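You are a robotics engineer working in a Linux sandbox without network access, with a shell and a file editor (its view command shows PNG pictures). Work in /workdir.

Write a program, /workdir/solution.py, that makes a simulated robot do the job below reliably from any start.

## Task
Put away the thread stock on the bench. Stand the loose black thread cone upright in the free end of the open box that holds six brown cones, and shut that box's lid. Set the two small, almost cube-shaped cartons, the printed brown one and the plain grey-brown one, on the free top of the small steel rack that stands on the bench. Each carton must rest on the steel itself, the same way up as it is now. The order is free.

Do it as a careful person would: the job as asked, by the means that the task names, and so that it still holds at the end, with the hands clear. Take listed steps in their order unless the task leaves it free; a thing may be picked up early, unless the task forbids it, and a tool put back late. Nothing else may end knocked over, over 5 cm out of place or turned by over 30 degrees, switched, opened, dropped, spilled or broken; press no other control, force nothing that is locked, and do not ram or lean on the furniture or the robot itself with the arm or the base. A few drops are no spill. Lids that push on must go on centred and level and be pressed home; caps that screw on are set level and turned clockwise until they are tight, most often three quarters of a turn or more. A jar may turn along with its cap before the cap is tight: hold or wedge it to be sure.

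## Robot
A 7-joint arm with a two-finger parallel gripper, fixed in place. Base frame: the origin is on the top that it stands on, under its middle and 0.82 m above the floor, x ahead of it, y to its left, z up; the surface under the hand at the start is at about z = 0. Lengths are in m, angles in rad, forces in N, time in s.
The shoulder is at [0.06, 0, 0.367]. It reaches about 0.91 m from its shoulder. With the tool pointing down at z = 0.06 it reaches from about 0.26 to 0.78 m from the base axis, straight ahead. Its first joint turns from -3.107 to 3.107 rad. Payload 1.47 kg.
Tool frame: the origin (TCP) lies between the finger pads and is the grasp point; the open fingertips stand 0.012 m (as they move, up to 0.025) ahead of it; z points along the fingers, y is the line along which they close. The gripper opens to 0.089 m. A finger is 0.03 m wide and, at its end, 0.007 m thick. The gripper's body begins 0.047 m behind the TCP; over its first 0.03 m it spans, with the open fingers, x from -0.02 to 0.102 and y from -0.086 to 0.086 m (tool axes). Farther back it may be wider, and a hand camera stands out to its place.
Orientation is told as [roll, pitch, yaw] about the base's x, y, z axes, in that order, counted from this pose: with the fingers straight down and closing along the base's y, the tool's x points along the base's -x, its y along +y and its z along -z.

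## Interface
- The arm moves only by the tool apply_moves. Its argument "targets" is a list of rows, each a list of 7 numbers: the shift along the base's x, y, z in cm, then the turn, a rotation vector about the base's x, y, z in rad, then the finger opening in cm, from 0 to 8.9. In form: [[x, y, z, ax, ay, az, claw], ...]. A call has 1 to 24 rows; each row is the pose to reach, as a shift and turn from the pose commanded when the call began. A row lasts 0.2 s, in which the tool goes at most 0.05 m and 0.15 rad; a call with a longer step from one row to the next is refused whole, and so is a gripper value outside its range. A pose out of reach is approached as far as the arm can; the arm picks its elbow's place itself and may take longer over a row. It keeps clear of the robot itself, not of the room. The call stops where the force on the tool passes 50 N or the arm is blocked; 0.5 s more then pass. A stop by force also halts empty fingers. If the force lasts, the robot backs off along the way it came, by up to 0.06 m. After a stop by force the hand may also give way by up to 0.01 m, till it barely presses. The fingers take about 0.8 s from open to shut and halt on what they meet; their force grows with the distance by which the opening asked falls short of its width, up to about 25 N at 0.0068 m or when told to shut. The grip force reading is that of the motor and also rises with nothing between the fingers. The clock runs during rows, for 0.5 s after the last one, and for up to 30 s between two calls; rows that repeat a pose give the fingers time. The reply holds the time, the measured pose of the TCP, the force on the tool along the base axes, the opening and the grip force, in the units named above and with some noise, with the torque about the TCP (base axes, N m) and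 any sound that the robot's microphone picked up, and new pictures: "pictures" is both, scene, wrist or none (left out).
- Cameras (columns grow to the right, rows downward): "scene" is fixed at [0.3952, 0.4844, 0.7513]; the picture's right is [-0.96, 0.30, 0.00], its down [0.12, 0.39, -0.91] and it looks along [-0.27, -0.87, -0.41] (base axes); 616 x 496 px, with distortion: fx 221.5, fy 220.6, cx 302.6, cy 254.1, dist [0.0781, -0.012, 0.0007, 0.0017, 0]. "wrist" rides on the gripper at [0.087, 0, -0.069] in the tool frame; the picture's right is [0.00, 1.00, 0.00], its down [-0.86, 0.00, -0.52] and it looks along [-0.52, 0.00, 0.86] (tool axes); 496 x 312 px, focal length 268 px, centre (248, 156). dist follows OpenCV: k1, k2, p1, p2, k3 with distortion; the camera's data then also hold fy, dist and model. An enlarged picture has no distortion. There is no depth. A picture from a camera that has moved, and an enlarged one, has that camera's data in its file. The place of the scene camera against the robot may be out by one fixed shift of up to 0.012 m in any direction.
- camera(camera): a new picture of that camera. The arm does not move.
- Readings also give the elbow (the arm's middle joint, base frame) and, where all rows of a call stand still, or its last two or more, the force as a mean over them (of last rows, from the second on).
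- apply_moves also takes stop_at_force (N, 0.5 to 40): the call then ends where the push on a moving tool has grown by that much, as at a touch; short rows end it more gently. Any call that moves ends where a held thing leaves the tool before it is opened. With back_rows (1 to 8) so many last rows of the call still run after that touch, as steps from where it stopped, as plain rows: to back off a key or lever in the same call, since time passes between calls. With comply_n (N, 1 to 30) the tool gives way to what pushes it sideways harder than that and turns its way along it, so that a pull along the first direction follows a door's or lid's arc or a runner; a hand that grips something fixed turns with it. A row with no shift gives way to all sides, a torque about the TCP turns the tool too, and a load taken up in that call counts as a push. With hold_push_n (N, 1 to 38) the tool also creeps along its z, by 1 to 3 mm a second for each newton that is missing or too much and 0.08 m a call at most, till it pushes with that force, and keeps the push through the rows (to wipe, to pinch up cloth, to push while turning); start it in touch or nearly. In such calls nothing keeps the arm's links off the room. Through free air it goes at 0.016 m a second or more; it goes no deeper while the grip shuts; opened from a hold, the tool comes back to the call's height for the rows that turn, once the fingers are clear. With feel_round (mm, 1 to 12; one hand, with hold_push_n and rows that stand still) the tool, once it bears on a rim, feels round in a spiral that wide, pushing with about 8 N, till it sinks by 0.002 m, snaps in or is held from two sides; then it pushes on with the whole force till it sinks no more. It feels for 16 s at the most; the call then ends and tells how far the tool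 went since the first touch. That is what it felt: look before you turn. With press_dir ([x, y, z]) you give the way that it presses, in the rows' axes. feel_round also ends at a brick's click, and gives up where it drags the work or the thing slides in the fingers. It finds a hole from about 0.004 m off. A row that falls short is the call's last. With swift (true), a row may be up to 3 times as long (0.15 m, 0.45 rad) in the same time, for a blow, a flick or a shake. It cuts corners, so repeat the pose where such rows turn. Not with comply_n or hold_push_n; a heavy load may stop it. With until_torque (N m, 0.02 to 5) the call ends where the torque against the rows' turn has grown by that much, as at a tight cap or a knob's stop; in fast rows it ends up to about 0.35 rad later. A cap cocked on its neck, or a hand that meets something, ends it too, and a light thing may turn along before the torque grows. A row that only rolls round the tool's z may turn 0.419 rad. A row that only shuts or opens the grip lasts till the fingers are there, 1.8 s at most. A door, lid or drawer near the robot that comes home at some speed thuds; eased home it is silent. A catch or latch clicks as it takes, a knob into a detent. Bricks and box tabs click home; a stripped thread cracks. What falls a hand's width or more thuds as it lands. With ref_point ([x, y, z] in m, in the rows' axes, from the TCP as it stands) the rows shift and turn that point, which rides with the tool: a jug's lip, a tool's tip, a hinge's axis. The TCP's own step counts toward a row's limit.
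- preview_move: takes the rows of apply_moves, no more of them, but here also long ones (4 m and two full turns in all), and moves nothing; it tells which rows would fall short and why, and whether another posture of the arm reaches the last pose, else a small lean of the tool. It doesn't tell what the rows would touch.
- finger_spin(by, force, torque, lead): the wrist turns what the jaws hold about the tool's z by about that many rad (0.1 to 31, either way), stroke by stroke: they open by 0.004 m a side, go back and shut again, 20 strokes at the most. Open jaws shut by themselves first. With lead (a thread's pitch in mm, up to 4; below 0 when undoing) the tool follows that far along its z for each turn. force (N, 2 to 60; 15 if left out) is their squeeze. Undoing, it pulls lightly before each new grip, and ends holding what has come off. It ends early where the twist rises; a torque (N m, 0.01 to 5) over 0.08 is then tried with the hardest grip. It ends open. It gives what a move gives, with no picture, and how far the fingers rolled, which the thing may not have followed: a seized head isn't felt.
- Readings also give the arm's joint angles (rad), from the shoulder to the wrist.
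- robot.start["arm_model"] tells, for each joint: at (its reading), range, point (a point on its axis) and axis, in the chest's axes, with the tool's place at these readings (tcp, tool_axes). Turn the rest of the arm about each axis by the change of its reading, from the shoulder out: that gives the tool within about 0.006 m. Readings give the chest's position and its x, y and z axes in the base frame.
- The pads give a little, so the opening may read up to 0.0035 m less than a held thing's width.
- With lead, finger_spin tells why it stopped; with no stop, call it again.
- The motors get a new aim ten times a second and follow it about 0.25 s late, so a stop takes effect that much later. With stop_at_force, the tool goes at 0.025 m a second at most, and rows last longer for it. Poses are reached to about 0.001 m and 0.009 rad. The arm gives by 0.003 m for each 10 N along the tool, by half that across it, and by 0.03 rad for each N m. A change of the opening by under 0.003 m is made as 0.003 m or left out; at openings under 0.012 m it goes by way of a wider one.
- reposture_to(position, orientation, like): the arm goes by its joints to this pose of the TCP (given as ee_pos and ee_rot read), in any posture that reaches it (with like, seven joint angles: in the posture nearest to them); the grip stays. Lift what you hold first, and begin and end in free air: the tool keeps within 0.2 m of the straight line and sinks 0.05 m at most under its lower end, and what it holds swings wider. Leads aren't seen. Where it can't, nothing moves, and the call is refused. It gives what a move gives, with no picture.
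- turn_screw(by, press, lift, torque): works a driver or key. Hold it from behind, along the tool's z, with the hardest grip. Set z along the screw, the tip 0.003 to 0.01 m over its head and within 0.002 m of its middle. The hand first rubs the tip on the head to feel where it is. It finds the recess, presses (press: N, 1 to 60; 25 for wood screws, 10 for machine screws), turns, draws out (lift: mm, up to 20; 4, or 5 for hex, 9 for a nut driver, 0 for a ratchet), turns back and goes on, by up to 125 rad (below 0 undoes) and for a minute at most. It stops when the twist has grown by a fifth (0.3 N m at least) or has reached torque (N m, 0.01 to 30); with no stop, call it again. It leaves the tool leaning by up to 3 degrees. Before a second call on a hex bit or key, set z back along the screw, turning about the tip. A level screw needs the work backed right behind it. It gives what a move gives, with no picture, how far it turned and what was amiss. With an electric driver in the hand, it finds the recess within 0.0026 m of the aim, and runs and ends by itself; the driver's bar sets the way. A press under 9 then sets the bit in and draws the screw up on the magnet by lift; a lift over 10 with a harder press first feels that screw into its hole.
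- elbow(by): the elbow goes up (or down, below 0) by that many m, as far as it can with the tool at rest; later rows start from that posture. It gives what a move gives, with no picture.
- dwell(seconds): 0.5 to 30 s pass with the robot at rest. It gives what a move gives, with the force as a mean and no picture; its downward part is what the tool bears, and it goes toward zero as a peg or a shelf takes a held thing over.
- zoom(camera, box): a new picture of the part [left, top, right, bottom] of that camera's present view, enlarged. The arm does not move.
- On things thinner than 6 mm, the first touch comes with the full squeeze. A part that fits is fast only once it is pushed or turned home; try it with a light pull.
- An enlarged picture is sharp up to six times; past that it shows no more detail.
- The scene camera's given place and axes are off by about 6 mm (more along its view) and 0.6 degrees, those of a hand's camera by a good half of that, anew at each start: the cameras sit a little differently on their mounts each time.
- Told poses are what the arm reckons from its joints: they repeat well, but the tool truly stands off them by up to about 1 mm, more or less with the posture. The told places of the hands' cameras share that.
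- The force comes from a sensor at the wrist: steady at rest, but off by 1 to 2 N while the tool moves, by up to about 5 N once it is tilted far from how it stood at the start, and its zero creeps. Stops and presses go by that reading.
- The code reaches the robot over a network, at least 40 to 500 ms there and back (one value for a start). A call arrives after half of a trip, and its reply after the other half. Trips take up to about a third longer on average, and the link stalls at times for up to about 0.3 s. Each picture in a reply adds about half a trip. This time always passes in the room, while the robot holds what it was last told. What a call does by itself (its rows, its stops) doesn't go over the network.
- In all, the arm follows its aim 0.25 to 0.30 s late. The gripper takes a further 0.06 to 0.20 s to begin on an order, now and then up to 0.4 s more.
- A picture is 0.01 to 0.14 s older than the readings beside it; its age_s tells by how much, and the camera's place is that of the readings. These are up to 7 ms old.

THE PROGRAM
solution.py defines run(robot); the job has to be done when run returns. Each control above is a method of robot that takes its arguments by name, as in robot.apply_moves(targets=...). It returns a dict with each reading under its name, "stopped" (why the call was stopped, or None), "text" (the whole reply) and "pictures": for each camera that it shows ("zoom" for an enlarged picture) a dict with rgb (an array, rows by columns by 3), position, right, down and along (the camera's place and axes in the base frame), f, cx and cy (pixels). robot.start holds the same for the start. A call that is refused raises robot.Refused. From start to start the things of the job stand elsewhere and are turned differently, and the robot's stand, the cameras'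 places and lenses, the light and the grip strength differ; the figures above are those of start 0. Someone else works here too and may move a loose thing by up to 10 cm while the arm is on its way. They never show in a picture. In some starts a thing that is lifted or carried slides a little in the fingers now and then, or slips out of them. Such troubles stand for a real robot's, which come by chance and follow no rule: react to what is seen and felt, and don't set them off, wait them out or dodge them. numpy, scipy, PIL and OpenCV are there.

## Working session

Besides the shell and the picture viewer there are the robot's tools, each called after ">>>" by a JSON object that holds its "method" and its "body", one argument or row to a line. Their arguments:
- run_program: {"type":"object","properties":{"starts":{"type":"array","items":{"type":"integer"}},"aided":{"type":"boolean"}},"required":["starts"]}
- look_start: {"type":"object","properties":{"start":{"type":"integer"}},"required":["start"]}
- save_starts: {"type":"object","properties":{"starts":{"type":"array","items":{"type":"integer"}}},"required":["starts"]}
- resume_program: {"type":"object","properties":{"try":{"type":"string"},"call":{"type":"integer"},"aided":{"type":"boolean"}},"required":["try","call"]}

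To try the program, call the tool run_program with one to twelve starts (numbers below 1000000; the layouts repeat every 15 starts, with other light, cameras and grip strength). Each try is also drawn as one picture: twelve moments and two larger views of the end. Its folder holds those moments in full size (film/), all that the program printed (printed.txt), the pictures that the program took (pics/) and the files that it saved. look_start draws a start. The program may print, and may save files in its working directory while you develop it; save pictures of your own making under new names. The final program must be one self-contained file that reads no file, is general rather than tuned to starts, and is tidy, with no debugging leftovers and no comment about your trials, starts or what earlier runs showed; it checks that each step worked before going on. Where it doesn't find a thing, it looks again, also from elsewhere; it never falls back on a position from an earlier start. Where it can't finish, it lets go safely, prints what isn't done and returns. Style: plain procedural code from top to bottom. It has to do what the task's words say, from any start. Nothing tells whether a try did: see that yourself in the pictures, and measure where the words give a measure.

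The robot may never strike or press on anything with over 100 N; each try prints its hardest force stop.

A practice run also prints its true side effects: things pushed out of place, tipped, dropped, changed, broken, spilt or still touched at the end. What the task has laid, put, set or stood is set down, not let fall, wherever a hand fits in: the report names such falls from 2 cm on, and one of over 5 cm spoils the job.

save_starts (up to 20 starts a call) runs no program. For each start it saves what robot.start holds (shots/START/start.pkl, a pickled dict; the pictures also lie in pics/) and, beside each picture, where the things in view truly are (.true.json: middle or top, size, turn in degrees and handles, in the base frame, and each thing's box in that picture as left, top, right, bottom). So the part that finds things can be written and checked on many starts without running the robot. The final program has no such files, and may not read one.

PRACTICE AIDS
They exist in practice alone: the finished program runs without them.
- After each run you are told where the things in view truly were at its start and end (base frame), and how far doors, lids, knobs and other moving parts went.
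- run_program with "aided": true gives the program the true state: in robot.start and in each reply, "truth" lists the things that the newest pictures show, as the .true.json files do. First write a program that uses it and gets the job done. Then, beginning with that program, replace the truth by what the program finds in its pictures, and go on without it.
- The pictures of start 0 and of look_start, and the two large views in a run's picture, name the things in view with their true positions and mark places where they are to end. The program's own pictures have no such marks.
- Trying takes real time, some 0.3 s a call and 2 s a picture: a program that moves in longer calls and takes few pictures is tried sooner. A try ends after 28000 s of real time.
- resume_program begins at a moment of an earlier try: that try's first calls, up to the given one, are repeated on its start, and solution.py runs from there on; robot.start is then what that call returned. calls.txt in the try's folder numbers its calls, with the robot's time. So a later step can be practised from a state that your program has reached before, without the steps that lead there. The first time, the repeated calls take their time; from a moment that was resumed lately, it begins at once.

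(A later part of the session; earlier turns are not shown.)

```bash
cd /workdir; cat dev/p3.py dev/p4.py
```

```text
def surface_height(views, top, angle, size, span):
    """The height within span of top's at which the views agree best about this patch, and how well."""
    grid = make_grid(top, np.array(size) / 2, 0.002, angle)
    levels = top[2] + np.arange(-span, span + 1e-6, 0.001)
    scores = [agreement(views, grid, z, (5, 5)).mean() for z in levels]
    return levels[np.argmax(scores)], max(scores)


def sharpness(views, point):
    """How well the views agree that something small lies at this point."""
    return agreement(views, make_grid(point, 0.008, 0.002), point[2], (5, 5)).mean()


def box_outlines():
    return BOX_SIZE, tuple(np.array(BOX_SIZE) - 2 * BOX_WALL)


def hinge_of(box):
    return box["top"] - box["front"] * BOX_SIZE[1] / 2


def on_lid(box, angle, distance):
    """The point on the lid's middle line, this far from the hinge, when it stands open by this angle."""
    return hinge_of(box) + (box["front"] * np.cos(angle) + UP * np.sin(angle)) * distance


def lid_strength(views, box, angle):
    """How clearly the views show the outline of a lid that stands open by this angle."""
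    along = np.cross(UP, box["front"]) * BOX_SIZE[0] / 2
    hinge, edge = hinge_of(box), on_lid(box, angle, LID_LENGTH)
    return np.mean([line_strength(views, a, b) for a, b in
                    ((hinge - along, edge - along), (hinge + along, edge + along), (edge - along, edge + along))])


def find_box(views):
    """The open box: a tight group of cone tubes, the rim round them, and the lid on one long side."""
    found = [(top, value) for top, value in find_tubes(views, covered_grid(views, 0.0015), BROWN_CONE_TOP, True)
             if sharpness(views, top) > 0.55]
    groups = [[tube for tube in found if apart(tube[0], (a + b) / 2) < 0.063] for a, _ in found for b, _ in found]
    group = max(groups, key=lambda members: sum(value for _, value in members), default=[])
    if len(group) < 5:
        return None
    tubes = np.array([point for point, _ in group])
    long_way = heading_of(np.linalg.svd(tubes - tubes.mean(0))[2][0])
    box = find_rectangle(views, at_height(tubes.mean(0), BOX_RIM), box_outlines(), 0.065, long_way, 0.5)
    along = level(box["angle"])
    box["free_way"] = along * np.sign((box["top"] - tubes.mean(0)) @ along)
    first_cone = ((tubes - box["top"]) @ box["free_way"]).max()
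    box["free_span"] = (first_cone + CONE_RADIUS, BOX_SIZE[0] / 2 - BOX_WALL)
    lids = [{"front": side * np.cross(UP, along), "lid": angle}
            for side in (-1, 1) for angle in np.radians(np.arange(70, 135, 1.5))]
    return box | max(lids, key=lambda lid: lid_strength(views, box | lid, lid["lid"]))


def in_free_end(box, point):
    return within(box, BOX_SIZE, point) and (point - box["top"]) @ box["free_way"] > box["free_span"][0] + 0.01


def bench_colour(views, heights):
    colour, _ = overlay(views, heights["grid"], 0.0)
    return np.median(colour[share_at(heights, 0.0, 0.003) > 0], 0)


def bare_spots(heights):
    """Places where the bench top is plainly seen to be free, each with the share of free top farther round it."""
    near, wide = (cv2.blur(share_at(heights, 0.0, 0.007), (size, size))[::12, ::12] for size in (25, 65))
    return [(grid_point(heights["grid"], 12 * column, 12 * row, 0.0), wide[row, column])
            for row, column in np.argwhere(near > 0.6)]


def find_cone(views, scene):
    """The loose black cone: a tube at its height, not among the brown ones, over a body darker than the bench."""
    box, found = scene["box"], []
    for top, value in find_tubes(views, covered_grid(views, 0.0015), CONE_HEIGHT, True):
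        if box and within(box, np.array(BOX_SIZE) + 0.03, top):
            if not in_free_end(box, top):
                continue
            top = top + UP * BOX_FLOOR
        darkness = scene["bench"][0] - mean_colour(views, at_height(top, 0.02), 0.0, (0.02, 0.02))[0]
        score = value * sharpness(views, top)
        if darkness > 0.3 and score > 0.2:
            found.append({"top": top, "score": score})
    return max(found, key=lambda cone: cone["score"], default=None)


def find_lying_cone(views, scene, near, reach, least):
    """The black cone on its side within reach of a place: a grey tapered body between the light ends of its tube."""
    grid = make_grid(near, reach + 0.05, 0.001)
    colour, seen = overlay(views, grid, LYING_HEIGHT)
    black = np.float32(np.clip(((scene["bench"] - colour) @ [0.25, 2.5, 0.0] - 0.25) / 0.4, 0, 1) * (seen > 0.05))
    light = np.float32(np.clip(colour[..., 0] - scene["bench"][0], -0.6, 0.3) * (seen > 0.05))
    possible = raise_blocks(grid, np.zeros_like(light), known_blocks(scene, CONE)) == 0
    possible &= np.hypot(*(np.indices(light.shape) - len(light) // 2)) < reach / grid["cell"]
    offsets = np.dstack(np.meshgrid(*[np.arange(-50, 51) * grid["cell"]] * 2))
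    best = {"score": least}
    for angle in np.radians(np.arange(0, 360, 4)):
        along, across = offsets @ level(angle)[:2], abs(offsets @ level(angle + np.pi / 2)[:2])
        beyond = np.maximum(abs(along - 0.002) - 0.029, across - 0.0185 + 0.1 * along)
        ends = 3 * ((abs(along - 0.036) < 0.004) & (across < 0.006)) + ((abs(along + 0.032) < 0.003) & (across < 0.018))
        body, border, ends = (np.float32(part / part.sum()) for part in (beyond < 0, abs(beyond - 0.004) < 0.004, ends))
        fit = cv2.filter2D(black, -1, body - border) + 0.3 * cv2.filter2D(light, -1, ends - body)
        _, score, _, (column, row) = cv2.minMaxLoc(fit * possible)
        if score > best["score"]:
            best = {"score": score, "top": grid_point(grid, column, row, 2 * LYING_HEIGHT), "angle": angle}
    return best if "top" in best else None


def find_other_cones(views, scene):
    """The tops of the taller cones near the black one that are not yet known; they are too slim for the height map."""
    known = [scene[CONE]["top"]] + scene["other cones"]
    return [top for top, value in find_tubes(views, make_grid(known[0], 0.22, 0.0015), OTHER_CONE_TOP, False)
            if value > 0.4 and min(apart(top, other) for other in known) > 0.03
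            and not (scene["box"] and within(scene["box"], BOX_SIZE, top))]


def find_carton(views, heights, scene, name):
    """An upright carton on the bench or on a known thing: a lone level top of its size, height and colour."""
    grid, kind, found = heights["grid"], CARTONS[name], []
    bench = np.zeros_like(heights["height"])
    supports = raise_blocks(grid, bench, known_blocks(scene, name))
    for base in (bench, np.where(supports > 0, supports, np.inf)):
        share = share_at(heights, base + kind["height"] - TOP_SAG / 2, 0.009)
        lone = cv2.blur(share, (19, 19)) - 0.7 * cv2.blur(share, (51, 51))
        for column, row, _ in peaks(lone * np.isfinite(base), 19, 0.3, 8):
            near = grid_point(grid, column, row, base[row, column] + kind["height"] - TOP_SAG)
            if abs(near[2] - supports[row, column]) < 0.025:
                continue
            carton = find_rectangle(views, near, kind["outlines"], 0.03)
            filled = mean_inside(grid, share, carton["top"], carton["angle"], kind["size"])
            around = mean_inside(grid, share, carton["top"], carton["angle"], np.array(kind["size"]) + 0.08)
            light, redness, _ = mean_colour(views, carton["top"], carton["angle"], (0.08, 0.045)) - scene["bench"]
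            coloured_alike = kind["redness"][0] < redness < kind["redness"][1] and light > -0.6
            if filled > 0.6 and filled - around > 0.3 and coloured_alike:
                found.append(carton | {"score": carton["score"] + filled - around})
    return max(found, key=lambda carton: carton["score"], default=None)


def find_rack(views, heights):
    """The rack's free top: the largest level patch well above the bench, and its edges."""
    grid = heights["grid"]
    _, z, (column, row) = max((patch.max(), z, cv2.minMaxLoc(patch)[3]) for z in np.arange(0.16, 0.34, 0.005)
                              for patch in [blur(share_at(heights, z, 0.004), 14)])
    near = grid_point(grid, column, row, z)
    near[2], _ = surface_height(views, near, 0.0, (0.1, 0.1), 0.008)
    rack = find_rectangle(views, near, (RACK_FREE_SIZE,), 0.055)
    if mean_inside(grid, share_at(heights, near[2], 0.008), rack["top"], rack["angle"], RACK_FREE_SIZE) < 0.45:
        return None
    depth, width = RACK_FREE_SIZE
    rack["front"] = level(rack["angle"]) * np.sign((SHOULDER - rack["top"]) @ level(rack["angle"]))
    raised = np.float32(np.sign(heights["height"] - near[2] + 0.01) * (heights["trust"] > 0.3))
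    open_way = min((side * np.cross(UP, rack["front"]) for side in (-1, 1)), key=lambda way: mean_inside(
        grid, raised, rack["top"] + way * (width / 2 + 0.06), rack["angle"], (depth * 0.7, 0.07)))
    to_side, to_front = open_way * width / 2, rack["front"] * depth / 2
    for out, along in ((to_side, to_front), (to_front, to_side)):
        rack["top"] = max((rack["top"] + out / np.linalg.norm(out) * shift for shift in np.arange(-0.02, 0.02, 0.001)),
                          key=lambda top: line_strength(views, top + out - along, top + out + along))
    return rack | {"open_way": open_way}


# ---------------------------------------------------------------- clearance

def known_blocks(scene, without):
    """(middle of the top, angle, size) of everything whose shape is known."""
    blocks = [(PLATE_TOP, 0.0, PLATE_SIZE)]
    blocks += [(at_height(SHOULDER, 0.45), angle, (0.13, 0.06)) for angle in np.arange(4) * np.pi / 4]
    cones = scene["other cones"] + ([scene[CONE]["top"]] if scene[CONE] and without != CONE else [])
    blocks += [(top, angle, (0.044, 0.02)) for top in cones for angle in np.arange(4) * np.pi / 4]
    blocks += [(scene[name]["top"] + UP * TOP_SAG, scene[name]["angle"], kind["size"])
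               for name, kind in CARTONS.items() if scene[name] and name != without]
    rack, box = scene["rack"], scene["box"]
    if rack:
        blocks.append((rack["top"], rack["angle"], np.array(RACK_FREE_SIZE) + 0.016))
        ahead, aside = (np.array(RACK_FREE_SIZE) - RACK_LEG) / 2
        corner = rack["top"] + rack["front"] * ahead + rack["open_way"] * aside
        blocks.append((corner - UP * RACK_SHEET, rack["angle"], (RACK_LEG + 0.012,) * 2))
        for beyond, width in ((0.07, 0.14), (0.25, 0.22)):
            stock = rack["top"] - rack["open_way"] * (RACK_FREE_SIZE[1] / 2 + beyond) + UP * 0.1
            blocks.append((stock, rack["angle"], (RACK_FREE_SIZE[0], width)))
        wall = rack["top"] - rack["front"] * (RACK_FREE_SIZE[0] / 2 + 0.1)
        blocks.append((at_height(wall, 1.5), rack["angle"], (0.2, 2.0)))
    if box and box["lid"] < 0.1:
        blocks.append((box["top"], box["angle"], BOX_SIZE))
    elif box:
        (length, width), (taken, _) = BOX_SIZE, box["free_span"]
        for side in (-1, 1):
            blocks.append((box["top"] + side * box["front"] * (width - BOX_WALL) / 2, box["angle"], (length, BOX_WALL)))
        blocks.append((box["top"] + box["free_way"] * (length - BOX_WALL) / 2, box["angle"], (BOX_WALL, width)))
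        filled = taken + length / 2
        blocks.append((box["top"] + box["free_way"] * (filled - length) / 2, box["angle"], (filled, width)))
        for share in np.linspace(0.1, 1.0, 10):
            blocks.append((on_lid(box, box["lid"], share * LID_LENGTH), box["angle"], (length, 0.006)))
    return blocks


def paint(grid, field, top, angle, size, combine):
    """Within a rectangle, replace the field by combine(field)."""
    inside = np.zeros(field.shape, np.uint8)
    outline = grid_cells(grid, corners(top, angle, size))
    cv2.fillConvexPoly(inside, (outline * 16).round().astype(np.int32), 1, shift=4)
    field[inside > 0] = combine(field[inside > 0])


def raise_blocks(grid, field, blocks):
    """A copy of a field of heights with these blocks standing in it."""
    field = field.copy()
    for top, angle, size in blocks:
        paint(grid, field, top, angle, size, lambda old: np.maximum(old, top[2]))
    return field


def clutter_heights(scene, heights):
    """The height map without its specks and without the things whose shape is known."""
    grid = heights["grid"]
    field = cv2.medianBlur(np.where(heights["trust"] > 0.33, heights["height"], 0).astype(np.float32), 5)
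    for top, angle, size in known_blocks(scene, None):
        paint(grid, field, top, angle, np.array(size) + 0.05, lambda old: np.where(old < top[2] + 0.015, 0, old))
    paint(grid, field, PLATE_TOP, 0.0, np.array(PLATE_SIZE) + 0.02, lambda old: 0)
    if scene["box"]:
        paint(grid, field, scene["box"]["top"], scene["box"]["angle"], np.array(BOX_SIZE) + 0.02, lambda old: 0)
    field = cv2.morphologyEx(field, cv2.MORPH_OPEN, np.ones((5, 5)))
    field = cv2.erode(cv2.morphologyEx(field, cv2.MORPH_CLOSE, np.ones((9, 9))), np.ones((3, 3)))
    to_coarse = np.column_stack([np.eye(2) * ROOM["cell"] / grid["cell"], grid_cells(grid, ROOM["map"][:, 2])])
    return cv2.warpAffine(field, to_coarse, ROOM["shape"], flags=cv2.INTER_NEAREST | cv2.WARP_INVERSE_MAP)


def obstacles(scene, without=None):
    """For each margin, widest first: the heights of all that is in the way, and the gap under the rack's top."""
    rack, blocks = scene["rack"], known_blocks(scene, without)
    ceiling = rack["top"][2] - RACK_SHEET if rack else 0.0
    lower = [(top, angle, size) for top, angle, size in blocks
             if not (rack and top[2] > ceiling + 0.01 and within(rack, np.add(RACK_FREE_SIZE, (0, 0.28)), top))]
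    tops, floors = (raise_blocks(ROOM, scene["clutter"], some) for some in (blocks, lower))
    discs = [cv2.getStructuringElement(cv2.MORPH_ELLIPSE, (2 * round(m / ROOM["cell"]) + 1,) * 2) for m in MARGINS]
    return [(margin, cv2.dilate(tops, disc) + margin, cv2.dilate(floors, disc) + margin, ceiling - margin)
            for disc, margin in zip(discs, MARGINS)]


def clearance(fields, points, pose):
    """The widest margin that these points of the tool frame keep in a pose; below 0 if they collide."""
    points = pose[0] + points @ pose[1].T
    columns, rows = grid_cells(ROOM, points).round().astype(int).clip(0, ROOM["shape"][0] - 1).T
    z = points[:, 2]
    for margin, tops, floors, ceiling in fields:
        if ((z > tops[rows, columns]) | ((z > floors[rows, columns]) & (z < ceiling))).all():
            return margin
    return -0.01


# ---------------------------------------------------------------- moving

class Setback(Exception):
    """A step did not go as expected, so the bench has to be looked at anew."""


def bearing(point):
    return heading_of(point - SHOULDER)


def faces_bench(point):
    return BEARING_RANGE[0] < bearing(point) < BEARING_RANGE[1]


def shifted(pose, shift):
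    return pose[0] + shift, pose[1]


def backed(pose, distance):
    """The pose drawn back along the fingers."""
    return shifted(pose, -pose[1][:, 2] * distance)


def overreach(pose, spare=0.0):
    """By how much a pose puts the wrist too near to the shoulder or too far from it."""
    wrist = backed(pose, WRIST_BACK)[0] - SHOULDER
    along = wrist @ pose[1][:, 2]
    distance = np.hypot(along, np.sqrt(max(wrist @ wrist - along ** 2, 0.0)) - WRIST_OFFSET)
    return max(0.0, WRIST_RANGE[0] + spare - distance, distance - WRIST_RANGE[1] + spare)


def posture(pose):
    """The joint angles that give a pose with the elbow straight over the line to the wrist."""
    x, y, z = pose[1].T
    rolls = np.linspace(-np.pi, np.pi, 241)
    offsets = np.outer(np.cos(rolls), x) - np.outer(np.sin(rolls), y)
    wrists = pose[0] - WRIST_BACK * z - WRIST_OFFSET * offsets - SHOULDER
    bearings, distances = np.arctan2(wrists[:, 1], wrists[:, 0]), np.linalg.norm(wrists, axis=1)
    rise, sink = (np.arccos(np.clip((a ** 2 + distances ** 2 - b ** 2) / (2 * a * distances), -1, 1))
                  for a, b in ((UPPER_ARM, FOREARM), (FOREARM, UPPER_ARM)))
    elevations = np.arcsin(wrists[:, 2] / distances)
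    shoulders, slopes = np.pi / 2 - UPPER_ARM_SKEW - elevations - rise, elevations - sink - FOREARM_SKEW
    forearms = np.column_stack([np.cos(slopes) * np.cos(bearings), np.cos(slopes) * np.sin(bearings), np.sin(slopes)])
    hinges, lefts = np.cross(offsets, z), np.column_stack([-np.sin(bearings), np.cos(bearings), 0 * bearings])
    twists = np.arctan2((np.cross(lefts, hinges) * forearms).sum(1), (lefts * hinges).sum(1))
    bends = np.arctan2((forearms * offsets).sum(1), forearms @ z)
    k = np.argmin(abs((forearms * hinges).sum(1)) + 0.03 * abs(twists) + 0.1 * np.maximum(-bends, 0))
    elbow = np.pi / 2 - shoulders[k] - slopes[k]
    return np.array([bearings[k], shoulders[k], 0.0, elbow, twists[k], bends[k], rolls[k]])


def into_reach(pose):
    """The pose, moved toward the arm's axis or away from it as far as needed to be reached."""
    step = level(bearing(pose[0])) * (0.004 if apart(pose[0], SHOULDER) < 0.35 else -0.004)
    return next((moved for moved in (shifted(pose, step * k) for k in range(100)) if not overreach(moved)), pose)


def to_polar(pose, roll_near, loaded):
    """Radius, bearing, height, roll and tilt of a pose about the arm's axis; with a load the tilt rolls along."""
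    back, angle = -pose[1][:, 2], bearing(pose[0])
    side = np.cross(UP, back)
    tilt = side * np.arctan2(np.linalg.norm(side), back[2]) / max(np.linalg.norm(side), 1e-9)
    roll = roll_near + wrap(heading_of(turn(-tilt) @ pose[1][:, 0]) - angle - roll_near)
    tilt_x, tilt_y, _ = turn(-UP * (angle + roll * loaded)) @ tilt
    return np.array([apart(pose[0], SHOULDER), angle, pose[0][2], roll, tilt_x, tilt_y])


def from_polar(polar, loaded):
    radius, angle, z, roll, tilt_x, tilt_y = polar
    tilt = turn(UP * (angle + roll * loaded)) @ [tilt_x, tilt_y, 0.0]
    return at_height(SHOULDER, z) + radius * level(angle), turn(tilt) @ hand_axes(angle + roll)


def record(job, reply):
    job["reading"] = reply
    job["pose"] = np.array(reply["ee_pos"]), Rotation.from_euler("xyz", reply["ee_rot"]).as_matrix() @ ZERO_ORIENTATION
    return reply


def pose_gap(a, b):
    """How far two poses are apart; a turn counts as the way that it takes the camera."""
    return max(np.linalg.norm(a[0] - b[0]), 0.13 * np.linalg.norm(a[1] - b[1]))


def send(job, poses, **options):
    """One call that passes through these poses."""
    position, axes = job["pose"]
    rows = [[*((point - position) * 100), *Rotation.from_matrix(turned @ axes.T).as_rotvec(), job["opening"] * 100]
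            for point, turned in poses]
    return record(job, job["robot"].apply_moves(targets=np.array(rows).tolist(), **options))


def paced(path, speed):
    """The path cut into rows of 0.2 s, with a soft start and end."""
    points = np.array([point for point, _ in path])
    turns = Rotation.from_matrix([axes for _, axes in path])
    times = np.cumsum(np.append(0, 1e-6 + np.maximum(np.linalg.norm(np.diff(points, axis=0), axis=1) / speed,
                                                     (turns[1:] * turns[:-1].inv()).magnitude() / 0.6)))
    shares = np.concatenate([[0.35], np.ones(int(np.ceil(times[-1] / 0.2))), [0.35]])
    ticks = np.minimum(np.cumsum(shares) / shares.sum() * times[-1], times[-1])
    return list(zip(np.column_stack([np.interp(ticks, times, column) for column in points.T]),
                    Slerp(times, turns)(ticks).as_matrix()))


def follow(job, path, speed, **options):
    """Go along a path; returns why the arm was stopped, or None."""
    poses, hitches = paced([job["pose"]] + path, speed), 0
    while poses:
        rows = poses[:22]
        stopped = send(job, rows, **options)["stopped"]
        check_grip(job)
        if not stopped and np.linalg.norm(job["pose"][0] - rows[-1][0]) < 0.005:
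            poses = poses[len(rows):]
            continue
        hitches += 1
        if stopped or hitches > 2:
            return stopped or "the arm fell short"
        reached = np.argmin([pose_gap(job["pose"], row) for row in rows])
        poses = paced([job["pose"]] + (poses[reached + 1:] or poses[-1:]), speed)
    return None


def move(job, path, speed, **options):
    """Go along a path that should be free; if it is not, note the way back and blame the grasp being tried."""
    start = job["pose"]
    stopped = follow(job, path, speed, **options)
    if stopped:
        job["way back"].insert(0, start)
        job["failed poses"] += job["grasp tried"]
        raise Setback(stopped)


def feel_down(job, z, force):
    """Go straight down to height z at most; returns whether something was met."""
    stopped = follow(job, [(at_height(job["pose"][0], z), job["pose"][1])], 0.015, stop_at_force=force)
    return "force" in (stopped or "")


def set_opening(job, opening):
    if abs(opening - job["opening"]) > 1e-4:
        job["opening"] = opening
        send(job, [job["pose"]] * 2)


def check_grip(job):
    """Notice when the thing in the hand is gone."""
    held, reading = job["held"], job["reading"]
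    if held and (reading["grip_force"] < 3 or reading["grip_width"] < held["least width"]):
        job["held"], job["last seen"][held["name"]] = None, job["pose"][0]
        raise Setback(f"the {held['name']} is not between the fingers")


def twist(job):
    return abs(job["reading"]["joint angles"][2])


def untwist(job):
    """Bring the elbow back upright; rows let it wander toward the joints' ends."""
    before = np.inf
    while 0.2 < twist(job) < before - 0.05:
        (position, axes), joints, before = job["pose"], np.array(job["reading"]["joint angles"]), twist(job)
        change = posture(job["pose"]) - joints
        joints = np.clip(joints + change * min(1.0, 0.6 / abs(change).max()), -3.0, 3.0)
        orientation = Rotation.from_matrix(axes @ ZERO_ORIENTATION).as_euler("xyz")
        with suppress(job["robot"].Refused):
            record(job, job["robot"].reposture_to(position=position.tolist(), orientation=orientation.tolist(),
                                                  like=joints.tolist()))
        check_grip(job)


def cramping(pose):
    """By how much the wrist is too near the arm's axis to rise without the elbow folding back onto the mast."""
    return max(FOLD_RADIUS - apart(backed(pose, WRIST_BACK)[0], SHOULDER), 0.0)


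def raised(polar, z, loaded):
    """A polar pose raised to height z; an empty hand also leans outward against cramping."""
    rise = max(z - polar[2], 0.0)
    lean = 0.0 if loaded else cramping(from_polar(polar, False)) / WRIST_BACK * min(rise / 0.15, 1.0)
    return polar + [0.0, 0.0, rise, 0.0, 0.0, lean]


def legs_at(start, end, z, swings, loaded):
    """The way between two polar poses that crosses over at height z: rise, draw in, swing, reach out, sink."""
    inner = [raised(np.append(np.clip(polar[0], *SWING_RADII), polar[1:]), z, loaded) for polar in (start, end)]
    arc = np.linspace(*inner, swings + 1) if swings else []
    stations = [start, raised(start, z, loaded), *arc, raised(end, z, loaded), end]
    return [[into_reach(from_polar(polar, loaded)) for polar in np.linspace(a, b, 16)]
            for a, b in zip(stations, stations[1:])]


def surroundings(job):
    """What is in the way of the hand, and the points of the hand with its load."""
    held = job["held"]
    return (obstacles(job["scene"], held and held["name"]),
            np.vstack([hand_points(job["opening"])] + ([held["points"]] if held else [])))


def route(job, goal):
    """The legs of the lowest way to a pose that leaves enough room, each with its clearance; a load stays level."""
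    fields, points = surroundings(job)
    loaded = bool(job["held"])
    start = to_polar(job["pose"], -job["reading"]["joint angles"][6], loaded)
    end = to_polar(goal, -posture(goal)[6], loaded)
    needed = int(np.ceil(abs(end[1] - start[1]) / 0.6))
    for swings in (0, 1) if needed < 2 else (needed,):
        ways = []
        for z in np.arange(min(start[2], end[2], 0.59), 0.6, 0.02):
            legs = legs_at(start, end, z, swings, loaded)
            lack = max(min(0.014, clearance(fields, points, shifted(pose, UP * 0.6))) - clearance(fields, points, pose)
                       for leg in legs[1:-1] for pose in leg)
            ways.append((lack, legs))
            if lack <= 0:
                break
        legs = min(ways, key=lambda way: way[0])[1]
        legs[-1].append(goal)
        rooms = [min(clearance(fields, points, pose) for pose in leg) for leg in legs]
        if min(rooms[1:-1]) >= 0:
            return list(zip(legs, rooms))
    raise Setback("there is no clear way")


def travel(job, goal):
    """Go to a pose round the arm's axis; by touch where room is short or a load sinks, in steps while it twists."""
    legs = route(job, goal)
    for number, (leg, room) in enumerate(legs):
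        crossing = 0 < number < len(legs) - 1
        while leg and pose_gap(job["pose"], leg[-1]) > 0.004:
            if crossing:
                untwist(job)
            tilts = np.linalg.norm(leg[-1][1][:, 2] - job["pose"][1][:, 2]) > 0.5
            count = 4 if crossing and (tilts or twist(job) > 0.2) else len(leg)
            if room < 0.01 or job["held"] and number == len(legs) - 1:
                move(job, leg[:count], 0.025, stop_at_force=8)
            else:
                move(job, leg[:count], 0.13 if job["held"] else 0.2)
            leg = leg[count:]
        if number == len(legs) - 2:
            untwist(job)


def look(job):
    """A view from the hand camera, once the arm stands still."""
    picture = send(job, [job["pose"]], pictures="wrist")["pictures"]["wrist"]
    position, axes = job["pose"]
    hiding = [block_points(*block, 1.0) for block in finger_blocks(job["reading"]["grip_width"])]
    hiding += [job["held"]["points"]] if job["held"] else []
    return make_view(picture, job["mount"], [position + points @ axes.T for points in hiding])
```

```bash
cd /workdir; sed -n 1,330p dev/p5.py
```

```text
# ---------------------------------------------------------------- surveying

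def look_from(job, poses):
    """Views from those of these poses that the hand can take up in free air."""
    fields, views = obstacles(job["scene"]), []
    set_opening(job, 0.0)
    for pose in map(into_reach, poses):
        if clearance(fields, hand_points(0.0), pose) >= 0.02:
            travel(job, pose)
            views.append(look(job))
    if len(views) < 3:
        raise Setback("there is no room to look from")
    return views


def sweep(job, low, high):
    """Views down on the bench along two arcs between these bearings, from other places each time."""
    low, high = np.clip([low, high], *BEARING_RANGE)
    angles = np.linspace(low, high, int(np.ceil((high - low) / 0.3)) + 1 + job["surveys"] // 3)
    places = [(SWING_RADII[1], angle, -np.pi / 2) for angle in angles]
    places += [(0.28, angle, np.pi / 2) for angle in angles[::-1]]
    z = 0.565 - 0.015 * job["surveys"]
    return look_from(job, [(at_height(SHOULDER, z) + radius * level(angle), hand_axes(angle + roll, -0.4))
                           for radius, angle, roll in places])


def look_round(job, point, variant=0):
    """Views of one place from six sides; each variant has viewpoints of its own."""
    inner = np.clip(apart(point, SHOULDER) - 0.15, 0.3, 0.52)
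    z = 0.5 + max(point[2] - 0.1, 0.0) / 2 + 0.02 * (variant % 2)
    poses = []
    for outward, side in ((0.0, -1), (0.0, 0), (0.0, 1), (0.1, 1), (0.1, 0), (0.1, -1)):
        angle = np.clip(bearing(point), *BEARING_RANGE) + side * (0.12 - 0.02 * (variant % 3)) / (inner + outward)
        camera = at_height(SHOULDER, z) + (inner + outward) * level(angle)
        aim = turn(level(angle - np.pi / 2) * 0.5 * np.arctan2((point - camera) @ level(angle), z - point[2]))
        axes = aim @ hand_axes(angle + np.copysign(np.pi / 2, bearing(point)), 0.1 - CAMERA_TILT)
        poses.append((camera - axes @ CAMERA, axes))
    return look_from(job, poses)


def find_things(job, views, heights, names):
    """Note where the views show these things; None for those that they do not show."""
    scene = job["scene"]
    scene.update(dict.fromkeys(names))
    for name in names:
        if name == "rack":
            scene[name] = find_rack(views, heights)
        elif name == "box":
            scene[name] = find_box(views)
        elif name == CONE:
            scene[name] = find_cone(views, scene)
            if scene[name] is None and name in job["last seen"]:
                scene[name] = find_lying_cone(views, scene, job["last seen"][name], 0.2, 0.65)
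        else:
            scene[name] = find_carton(views, heights, scene, name)
        if scene[name]:
            job["last seen"][name] = scene[name]["top"]
            if name == CONE:
                scene["other cones"] += find_other_cones(views, scene)


def survey(job):
    """Look over the bench about the hand, on later calls all of it, and map it with the things not yet found."""
    scene, here = job["scene"], bearing(job["pose"][0])
    missing = [name for name in THINGS if scene[name] is None]
    job["surveys"] += 1
    low, high = (here - 1.25, here + 1.25) if job["surveys"] == 1 else BEARING_RANGE
    views = sweep(job, low, high)
    job["mount"] = calibrate(views, job["mount"])
    find_things(job, views, measure_heights(views), [name for name in missing if name in ("rack", "box")])
    if scene["rack"] and not low + 0.5 < bearing(scene["rack"]["top"]) < high - 0.5:
        views += sweep(job, *(bearing(scene["rack"]["top"]) + np.array([-0.6, 0.6])))
    if scene["box"] and ("box" in missing or CONE in missing):
        views += look_round(job, scene["box"]["top"], job["surveys"] - 1)
    heights = measure_heights(views)
    scene["bench"], scene["bare spots"] = bench_colour(views, heights), bare_spots(heights)
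    find_things(job, views, heights, missing)
    scene["clutter"] = clutter_heights(scene, heights)


def look_again(job, names, variant):
    """Find these things anew about the places where they were last."""
    names = [name for name in names if name in job["last seen"]]
    views = [view for name in names for view in look_round(job, job["last seen"][name], variant)]
    if views:
        find_things(job, views, measure_heights(views), names)


def locate(job, names):
    """Make sure that the places of these things are known."""
    for _ in range(2):
        if job["surveys"] < SURVEYS and not all(job["scene"][name] for name in names):
            survey(job)
    for name in names:
        if job["scene"][name] is None:
            raise Setback(f"the {name} was not found")


def confirm_outline(view, thing, outlines):
    """The thing's top as a close view shows it, if it still stands where it was found."""
    here = find_rectangle([view], thing["top"], outlines, 0.008, thing["angle"], 0.1)
    anywhere = fit_rectangle([view], thing["top"], np.radians(np.arange(0, 180, 3)), outlines, 0.1, 0.0015)
    if here["score"] < max(0.25, anywhere["score"] - 0.05):
        raise Setback("it does not stand where it should")
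    return here


def confirm_tube(view, top, reach):
    """The top of the cone's tube as a close view shows it, if it stands within reach of this place."""
    tubes = [point for point, _ in find_tubes([view], make_grid(top, reach + 0.025, 0.0005), top[2], True)
             if apart(point, top) < reach]
    if not tubes:
        raise Setback(f"the {CONE} does not stand where it should")
    return tubes[0]


def confirm_cone(job, view):
    """The cone's top as a close view shows it, if it still stands or lies where it was found."""
    cone = job["scene"][CONE]
    if not is_lying(cone):
        return confirm_tube(view, cone["top"], 0.012)
    seen = find_lying_cone([view], job["scene"], cone["top"], 0.02, 0.4)
    if seen is None or abs(np.sin(seen["angle"] - cone["angle"])) > 0.25:
        raise Setback(f"the {CONE} does not lie where it should")
    across = level(cone["angle"] + np.pi / 2)
    return cone["top"] + across * ((seen["top"] - cone["top"]) @ across)


# ---------------------------------------------------------------- choosing hand poses

def rating(job, fields, points, poses):
    """How well these poses suit: their clearance, less what they ask of the arm; under HOPELESS if they will not do."""
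    twist, bend, roll = posture(poses[0])[4:]
    strain = max(6 * overreach(pose) + 0.2 * overreach(pose, 0.025) for pose in poses)
    strain += 0.001 * abs(roll) + 0.02 * max(0.0, abs(roll) - EASY_ROLL) + 0.02 * max(0.0, abs(twist) - 1.6)
    strain += 0.05 * np.hypot(*poses[0][1][:2, 2]) * max(0.0, 0.4 - bend)
    strain += 0.02 * sum(np.linalg.norm(poses[0][0] - point) < 0.015 and np.linalg.norm(poses[0][1] - axes) < 0.3
                         for point, axes in job["failed poses"])
    room = min(clearance(fields, points, pose) for pose in poses) if strain < 0.2 else -1.0
    return (min(room, 0.016) if room >= 0 else -0.06) + 0.1 * room - strain


def with_ways(pose):
    """A grasp, with the way to it along the fingers and the way straight up from it."""
    return [backed(pose, d) for d in np.linspace(0, 0.15, 7)] + [shifted(pose, UP * d) for d in (0.04, 0.08, 0.13)]


def best_plan(plans):
    """The plan whose first item, its rating, is highest."""
    return max(plans, key=lambda plan: plan[0])


def best_pose(job, fields, points, options):
    """(rating, pose) of the best of these (pose, handicap)."""
    return best_plan((rating(job, fields, points, with_ways(pose)) - handicap, pose) for pose, handicap in options)


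def in_hand(pose, points):
    return (points - pose[0]) @ pose[1]


def carton_points(carton, size, depth):
    """Points on a block of this size from a carton's top down to this depth."""
    points = block_points((-size[0] / 2, -size[1] / 2, -depth), (size[0] / 2, size[1] / 2, 0.0), 0.012)
    return carton["top"] + points @ turn(UP * carton["angle"]).T


def cone_points(cone):
    """Points on the black cone as it stands or lies."""
    profile = (0.0, CONE_RADIUS), (0.035, 0.019), (0.072, 0.016), (CONE_HEIGHT, TUBE_RADIUS)
    points = np.array([radius * level(angle) + UP * (z - CONE_HEIGHT / 2)
                       for angle in np.arange(12) * np.pi / 6 for z, radius in profile])
    if is_lying(cone):
        return at_height(cone["top"], LYING_HEIGHT) + points @ turn(level(cone["angle"] + np.pi / 2) * LYING_TILT).T
    return cone["top"] + points - UP * CONE_HEIGHT / 2


def is_lying(cone):
    return "angle" in cone


def lean_of(pose):
    return np.arcsin(-pose[1][2, 0])


def cone_grip_point(top):
    return top - UP * (CONE_HEIGHT - CONE_GRASP_HEIGHT)


def plan_cone_grasp(job, fields, lean):
    point = cone_grip_point(job["scene"][CONE]["top"])
    options = [((point, hand_axes(heading, lean)), 0.0) for heading in np.radians(np.arange(0, 360, 15))]
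    return best_pose(job, fields, hand_points(CONE_OPENING), options)


def plan_cone_place(job, fields, lean):
    box = job["scene"]["box"]
    middle = at_height(box["top"], BOX_FLOOR + CONE_GRASP_HEIGHT) + box["free_way"] * np.mean(box["free_span"])
    options = [((middle + box["front"] * shift, hand_axes(heading_of(box["front"]) + angle, lean)),
                0.1 * abs(shift) + 0.0005 * abs(angle))
               for shift in (0.0, 0.007, 0.014) for angle in np.radians(np.arange(-180, 180, 15))]
    return best_pose(job, fields, hand_points(CONE_OPENING), options)


def plan_cone(job):
    """(rating, grasp) that suits both the cone's place and the box; the hand keeps its lean between them."""
    fields = obstacles(job["scene"], CONE)
    plans = []
    for lean in np.arange(-0.5, 0.51, 0.1):
        (taking, grasp), (putting, _) = plan_cone_grasp(job, fields, lean), plan_cone_place(job, fields, lean)
        plans.append((min(taking, putting) + 0.2 * (taking + putting) - 0.004 * abs(lean), grasp))
    return best_plan(plans)


def plan_cone_rescue(job):
    """(rating, grasp, lean to set it down with) for a cone that lies or is too far off to go straight into the box."""
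    cone, fields = job["scene"][CONE], obstacles(job["scene"], CONE)
    if not is_lying(cone):
        return best_plan((*plan_cone_grasp(job, fields, lean), lean) for lean in np.arange(-0.8, 0.61, 0.1))
    plans, axis = [], level(cone["angle"])
    fingers = np.vstack([hand_points(CONE_WIDTH), hand_points(LYING_OPENING)])
    for side, lean, cant in product((1, -1), np.arange(-1.05, 0.66, 0.1), (0.0, -0.15, 0.15, -0.25, 0.25, -0.35, 0.35)):
        axes, up = turn(axis * cant) @ hand_axes(heading_of(side * axis), lean), turn(axis * cant) @ UP
        above = (0.0045 - (fingers @ axes[2]).min() - LYING_HEIGHT) / up[2]
        grasp = at_height(cone["top"], LYING_HEIGHT) + up * above, axes
        score = rating(job, fields, hand_points(LYING_OPENING), with_ways(grasp)) - 0.02 * abs(cant) - 0.004 * abs(lean)
        upright = lean - side * LYING_TILT
        release = np.clip(upright, -1.0, 0.6)
        if above < 0.023:
            rights = abs(upright - release) < 0.15
            plans.append((score + 0.03 * rights, grasp, release if rights else lean))
    return best_plan(plans)


def plan_cone_parking(job, lean):
    """A pose with this lean that sets the held cone on a wide bare part of the bench, handy for the next grasp."""
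    scene, points = job["scene"], job["held"]["own points"]
    fields, hand = obstacles(scene, CONE), hand_points(LYING_OPENING)
    z = -(points @ hand_axes(0.0, lean)[2]).min()
    spots = sorted(((0.3 * apart(spot, scene["box"]["top"]) - room, spot) for spot, room in scene["bare spots"]
                    if 0.4 < apart(spot, SHOULDER) < 0.62 and faces_bench(spot)),
                   key=lambda spot: spot[0])
    if not spots:
        raise Setback("there is no bare spot on the bench")
    options = []
    for (crowding, spot), heading in product(spots[:16], np.radians(np.arange(0, 360, 20))):
        axis, handicap = hand_axes(heading, lean) @ (points[3::4] - points[::4]).mean(0), 0.02 * crowding
        if axis[2] < CONE_HEIGHT / 2:
            handicap -= rating(job, fields, hand, with_ways((at_height(spot, 0.04), hand_axes(heading_of(axis), 0.55))))
        options.append(((at_height(spot, z), hand_axes(heading, lean)), handicap))
    around = block_points((-0.05, -0.05, 0.03 - z), (0.05, 0.05, 0.05 - z), 0.02) @ hand_axes(0.0, lean)
    return best_pose(job, fields, np.vstack([hand, around]), options)[1]


def carton_opening(name):
    return min(OPEN, CARTONS[name]["size"][1] + 0.013)


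def way_in(grasp, sidestep):
    """The stations on the way to a grasp; a sidestep leads in under the rack's edge."""
    outside = shifted(grasp, sidestep)
    return [backed(outside, 0.15), backed(outside, 0.075)] + [backed(grasp, 0.07)] * bool(sidestep.any()) + [grasp]


def way_out(grasp, sidestep=0.0, retreat=0.0):
    """The stations on the way up from a grasp, short if it is high; a retreat leads out from under the rack."""
    lift = 0.12 if grasp[0][2] < 0.25 else SLIDE + 0.025
    return [shifted(grasp, shift) for shift in (UP * 0.02, UP * 0.02 + sidestep, UP * lift + sidestep + retreat)]


def between(stations):
    """The stations of a way that keeps its orientation, with poses in between."""
    return [(point, a[1]) for a, b in zip(stations, stations[1:])
            for point in np.linspace(a[0], b[0], 2 + int(np.linalg.norm(b[0] - a[0]) / 0.025))]


def plan_retreat(rack, fields, points):
    """The least shift after which these points rise past the rack's edge."""
    shifts = [way * distance for distance in np.arange(0.0, 0.08, 0.01) for way in (rack["front"], rack["open_way"])]
    return max(shifts, key=lambda shift: min(0.01, *(clearance(fields, points, (shift + UP * z, np.eye(3)))
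                                                     for z in np.arange(0.12, 0.33, 0.04))))


def carton_holds(carton, leans=(0.0,), shifts=(0.0,), depths=(CARTON_GRASP_DEPTH,), cants=(0.0,)):
    """(pose, handicap) of holds across a carton's narrow way; the best are upright, in its middle and deep."""
    headings, holds = carton["angle"] + np.array([0, np.pi]), []
    for heading, lean, shift, depth, cant in product(headings, leans, shifts, depths, cants):
        point = carton["top"] + level(heading) * shift + UP * (TOP_SAG - depth)
        handicap = 0.012 * abs(lean) + 0.4 * abs(shift) + 0.4 * (CARTON_GRASP_DEPTH - depth) + 0.06 * abs(cant)
        holds.append(((point, turn(level(heading) * cant) @ hand_axes(heading, lean)), handicap))
    return holds


def plan_carton(job, name):
    """(rating, grasp, sidestep, retreat) for lifting a carton."""
    kind, carton, rack = CARTONS[name], job["scene"][name], job["scene"]["rack"]
    fields, hand = obstacles(job["scene"], name), hand_points(carton_opening(name))
    core, plans = carton_points(carton, np.array(kind["size"]) - 0.02, 0.05), []
    for sidestep in np.outer(SIDESTEPS, rack["front"]):
        retreat = plan_retreat(rack, fields, carton_points(carton, kind["size"], 0.05) + sidestep)
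        for grasp, handicap in carton_holds(carton, np.arange(-0.5, 0.51, 0.1), np.arange(-0.02, 0.021, 0.01)):
            way = [grasp] + way_out(grasp, sidestep, retreat)
            way.append(shifted(way[-1], UP * max(0.0, rack["top"][2] + 0.05 - way[-1][0][2])))
            score = min(rating(job, fields, hand, between(way_in(grasp, sidestep)[::-1])),
                        rating(job, fields, np.vstack([hand, in_hand(grasp, core)]), between(way)))
            plans.append((score - handicap - 0.1 * np.linalg.norm(sidestep), grasp, sidestep, retreat))
        if max(plan[0] for plan in plans) > 0.005:
            break
    return best_plan(plans)


def plan_carton_drag(job, name):
    """(rating, pinch, sidestep, shift) for a carton in a nook: any light hold, and a way to drag it to more room."""
    carton, rack = job["scene"][name], job["scene"]["rack"]
    fields, hand = obstacles(job["scene"], name), hand_points(carton_opening(name))
    holds = carton_holds(carton, leans=np.arange(-0.75, 0.76, 0.15), shifts=np.arange(-0.048, 0.049, 0.016),
                         depths=(0.0, 0.012), cants=np.arange(-0.2, 0.21, 0.1))
    holds = [(pinch, handicap) for pinch, handicap in holds if clearance(fields, hand, pinch) >= 0]
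    if not holds:
        return -1.0, None, None, None
    score, pinch, sidestep = best_plan(
        (rating(job, fields, hand, between(way_in(pinch, sidestep)[::-1])) - handicap / 4, pinch, sidestep)
        for pinch, handicap in holds for sidestep in np.outer(SIDESTEPS, rack["front"]))
    load = np.vstack([hand, in_hand(pinch, carton_points(carton, np.array(CARTONS[name]["size"]) - 0.008, 0.05))])
    drags = []
    for angle, distance in product(np.arange(24) * np.pi / 12, (0.02, 0.04, 0.07, 0.1)):
        shift = level(angle) * distance
        end = shifted(pinch, shift)
```

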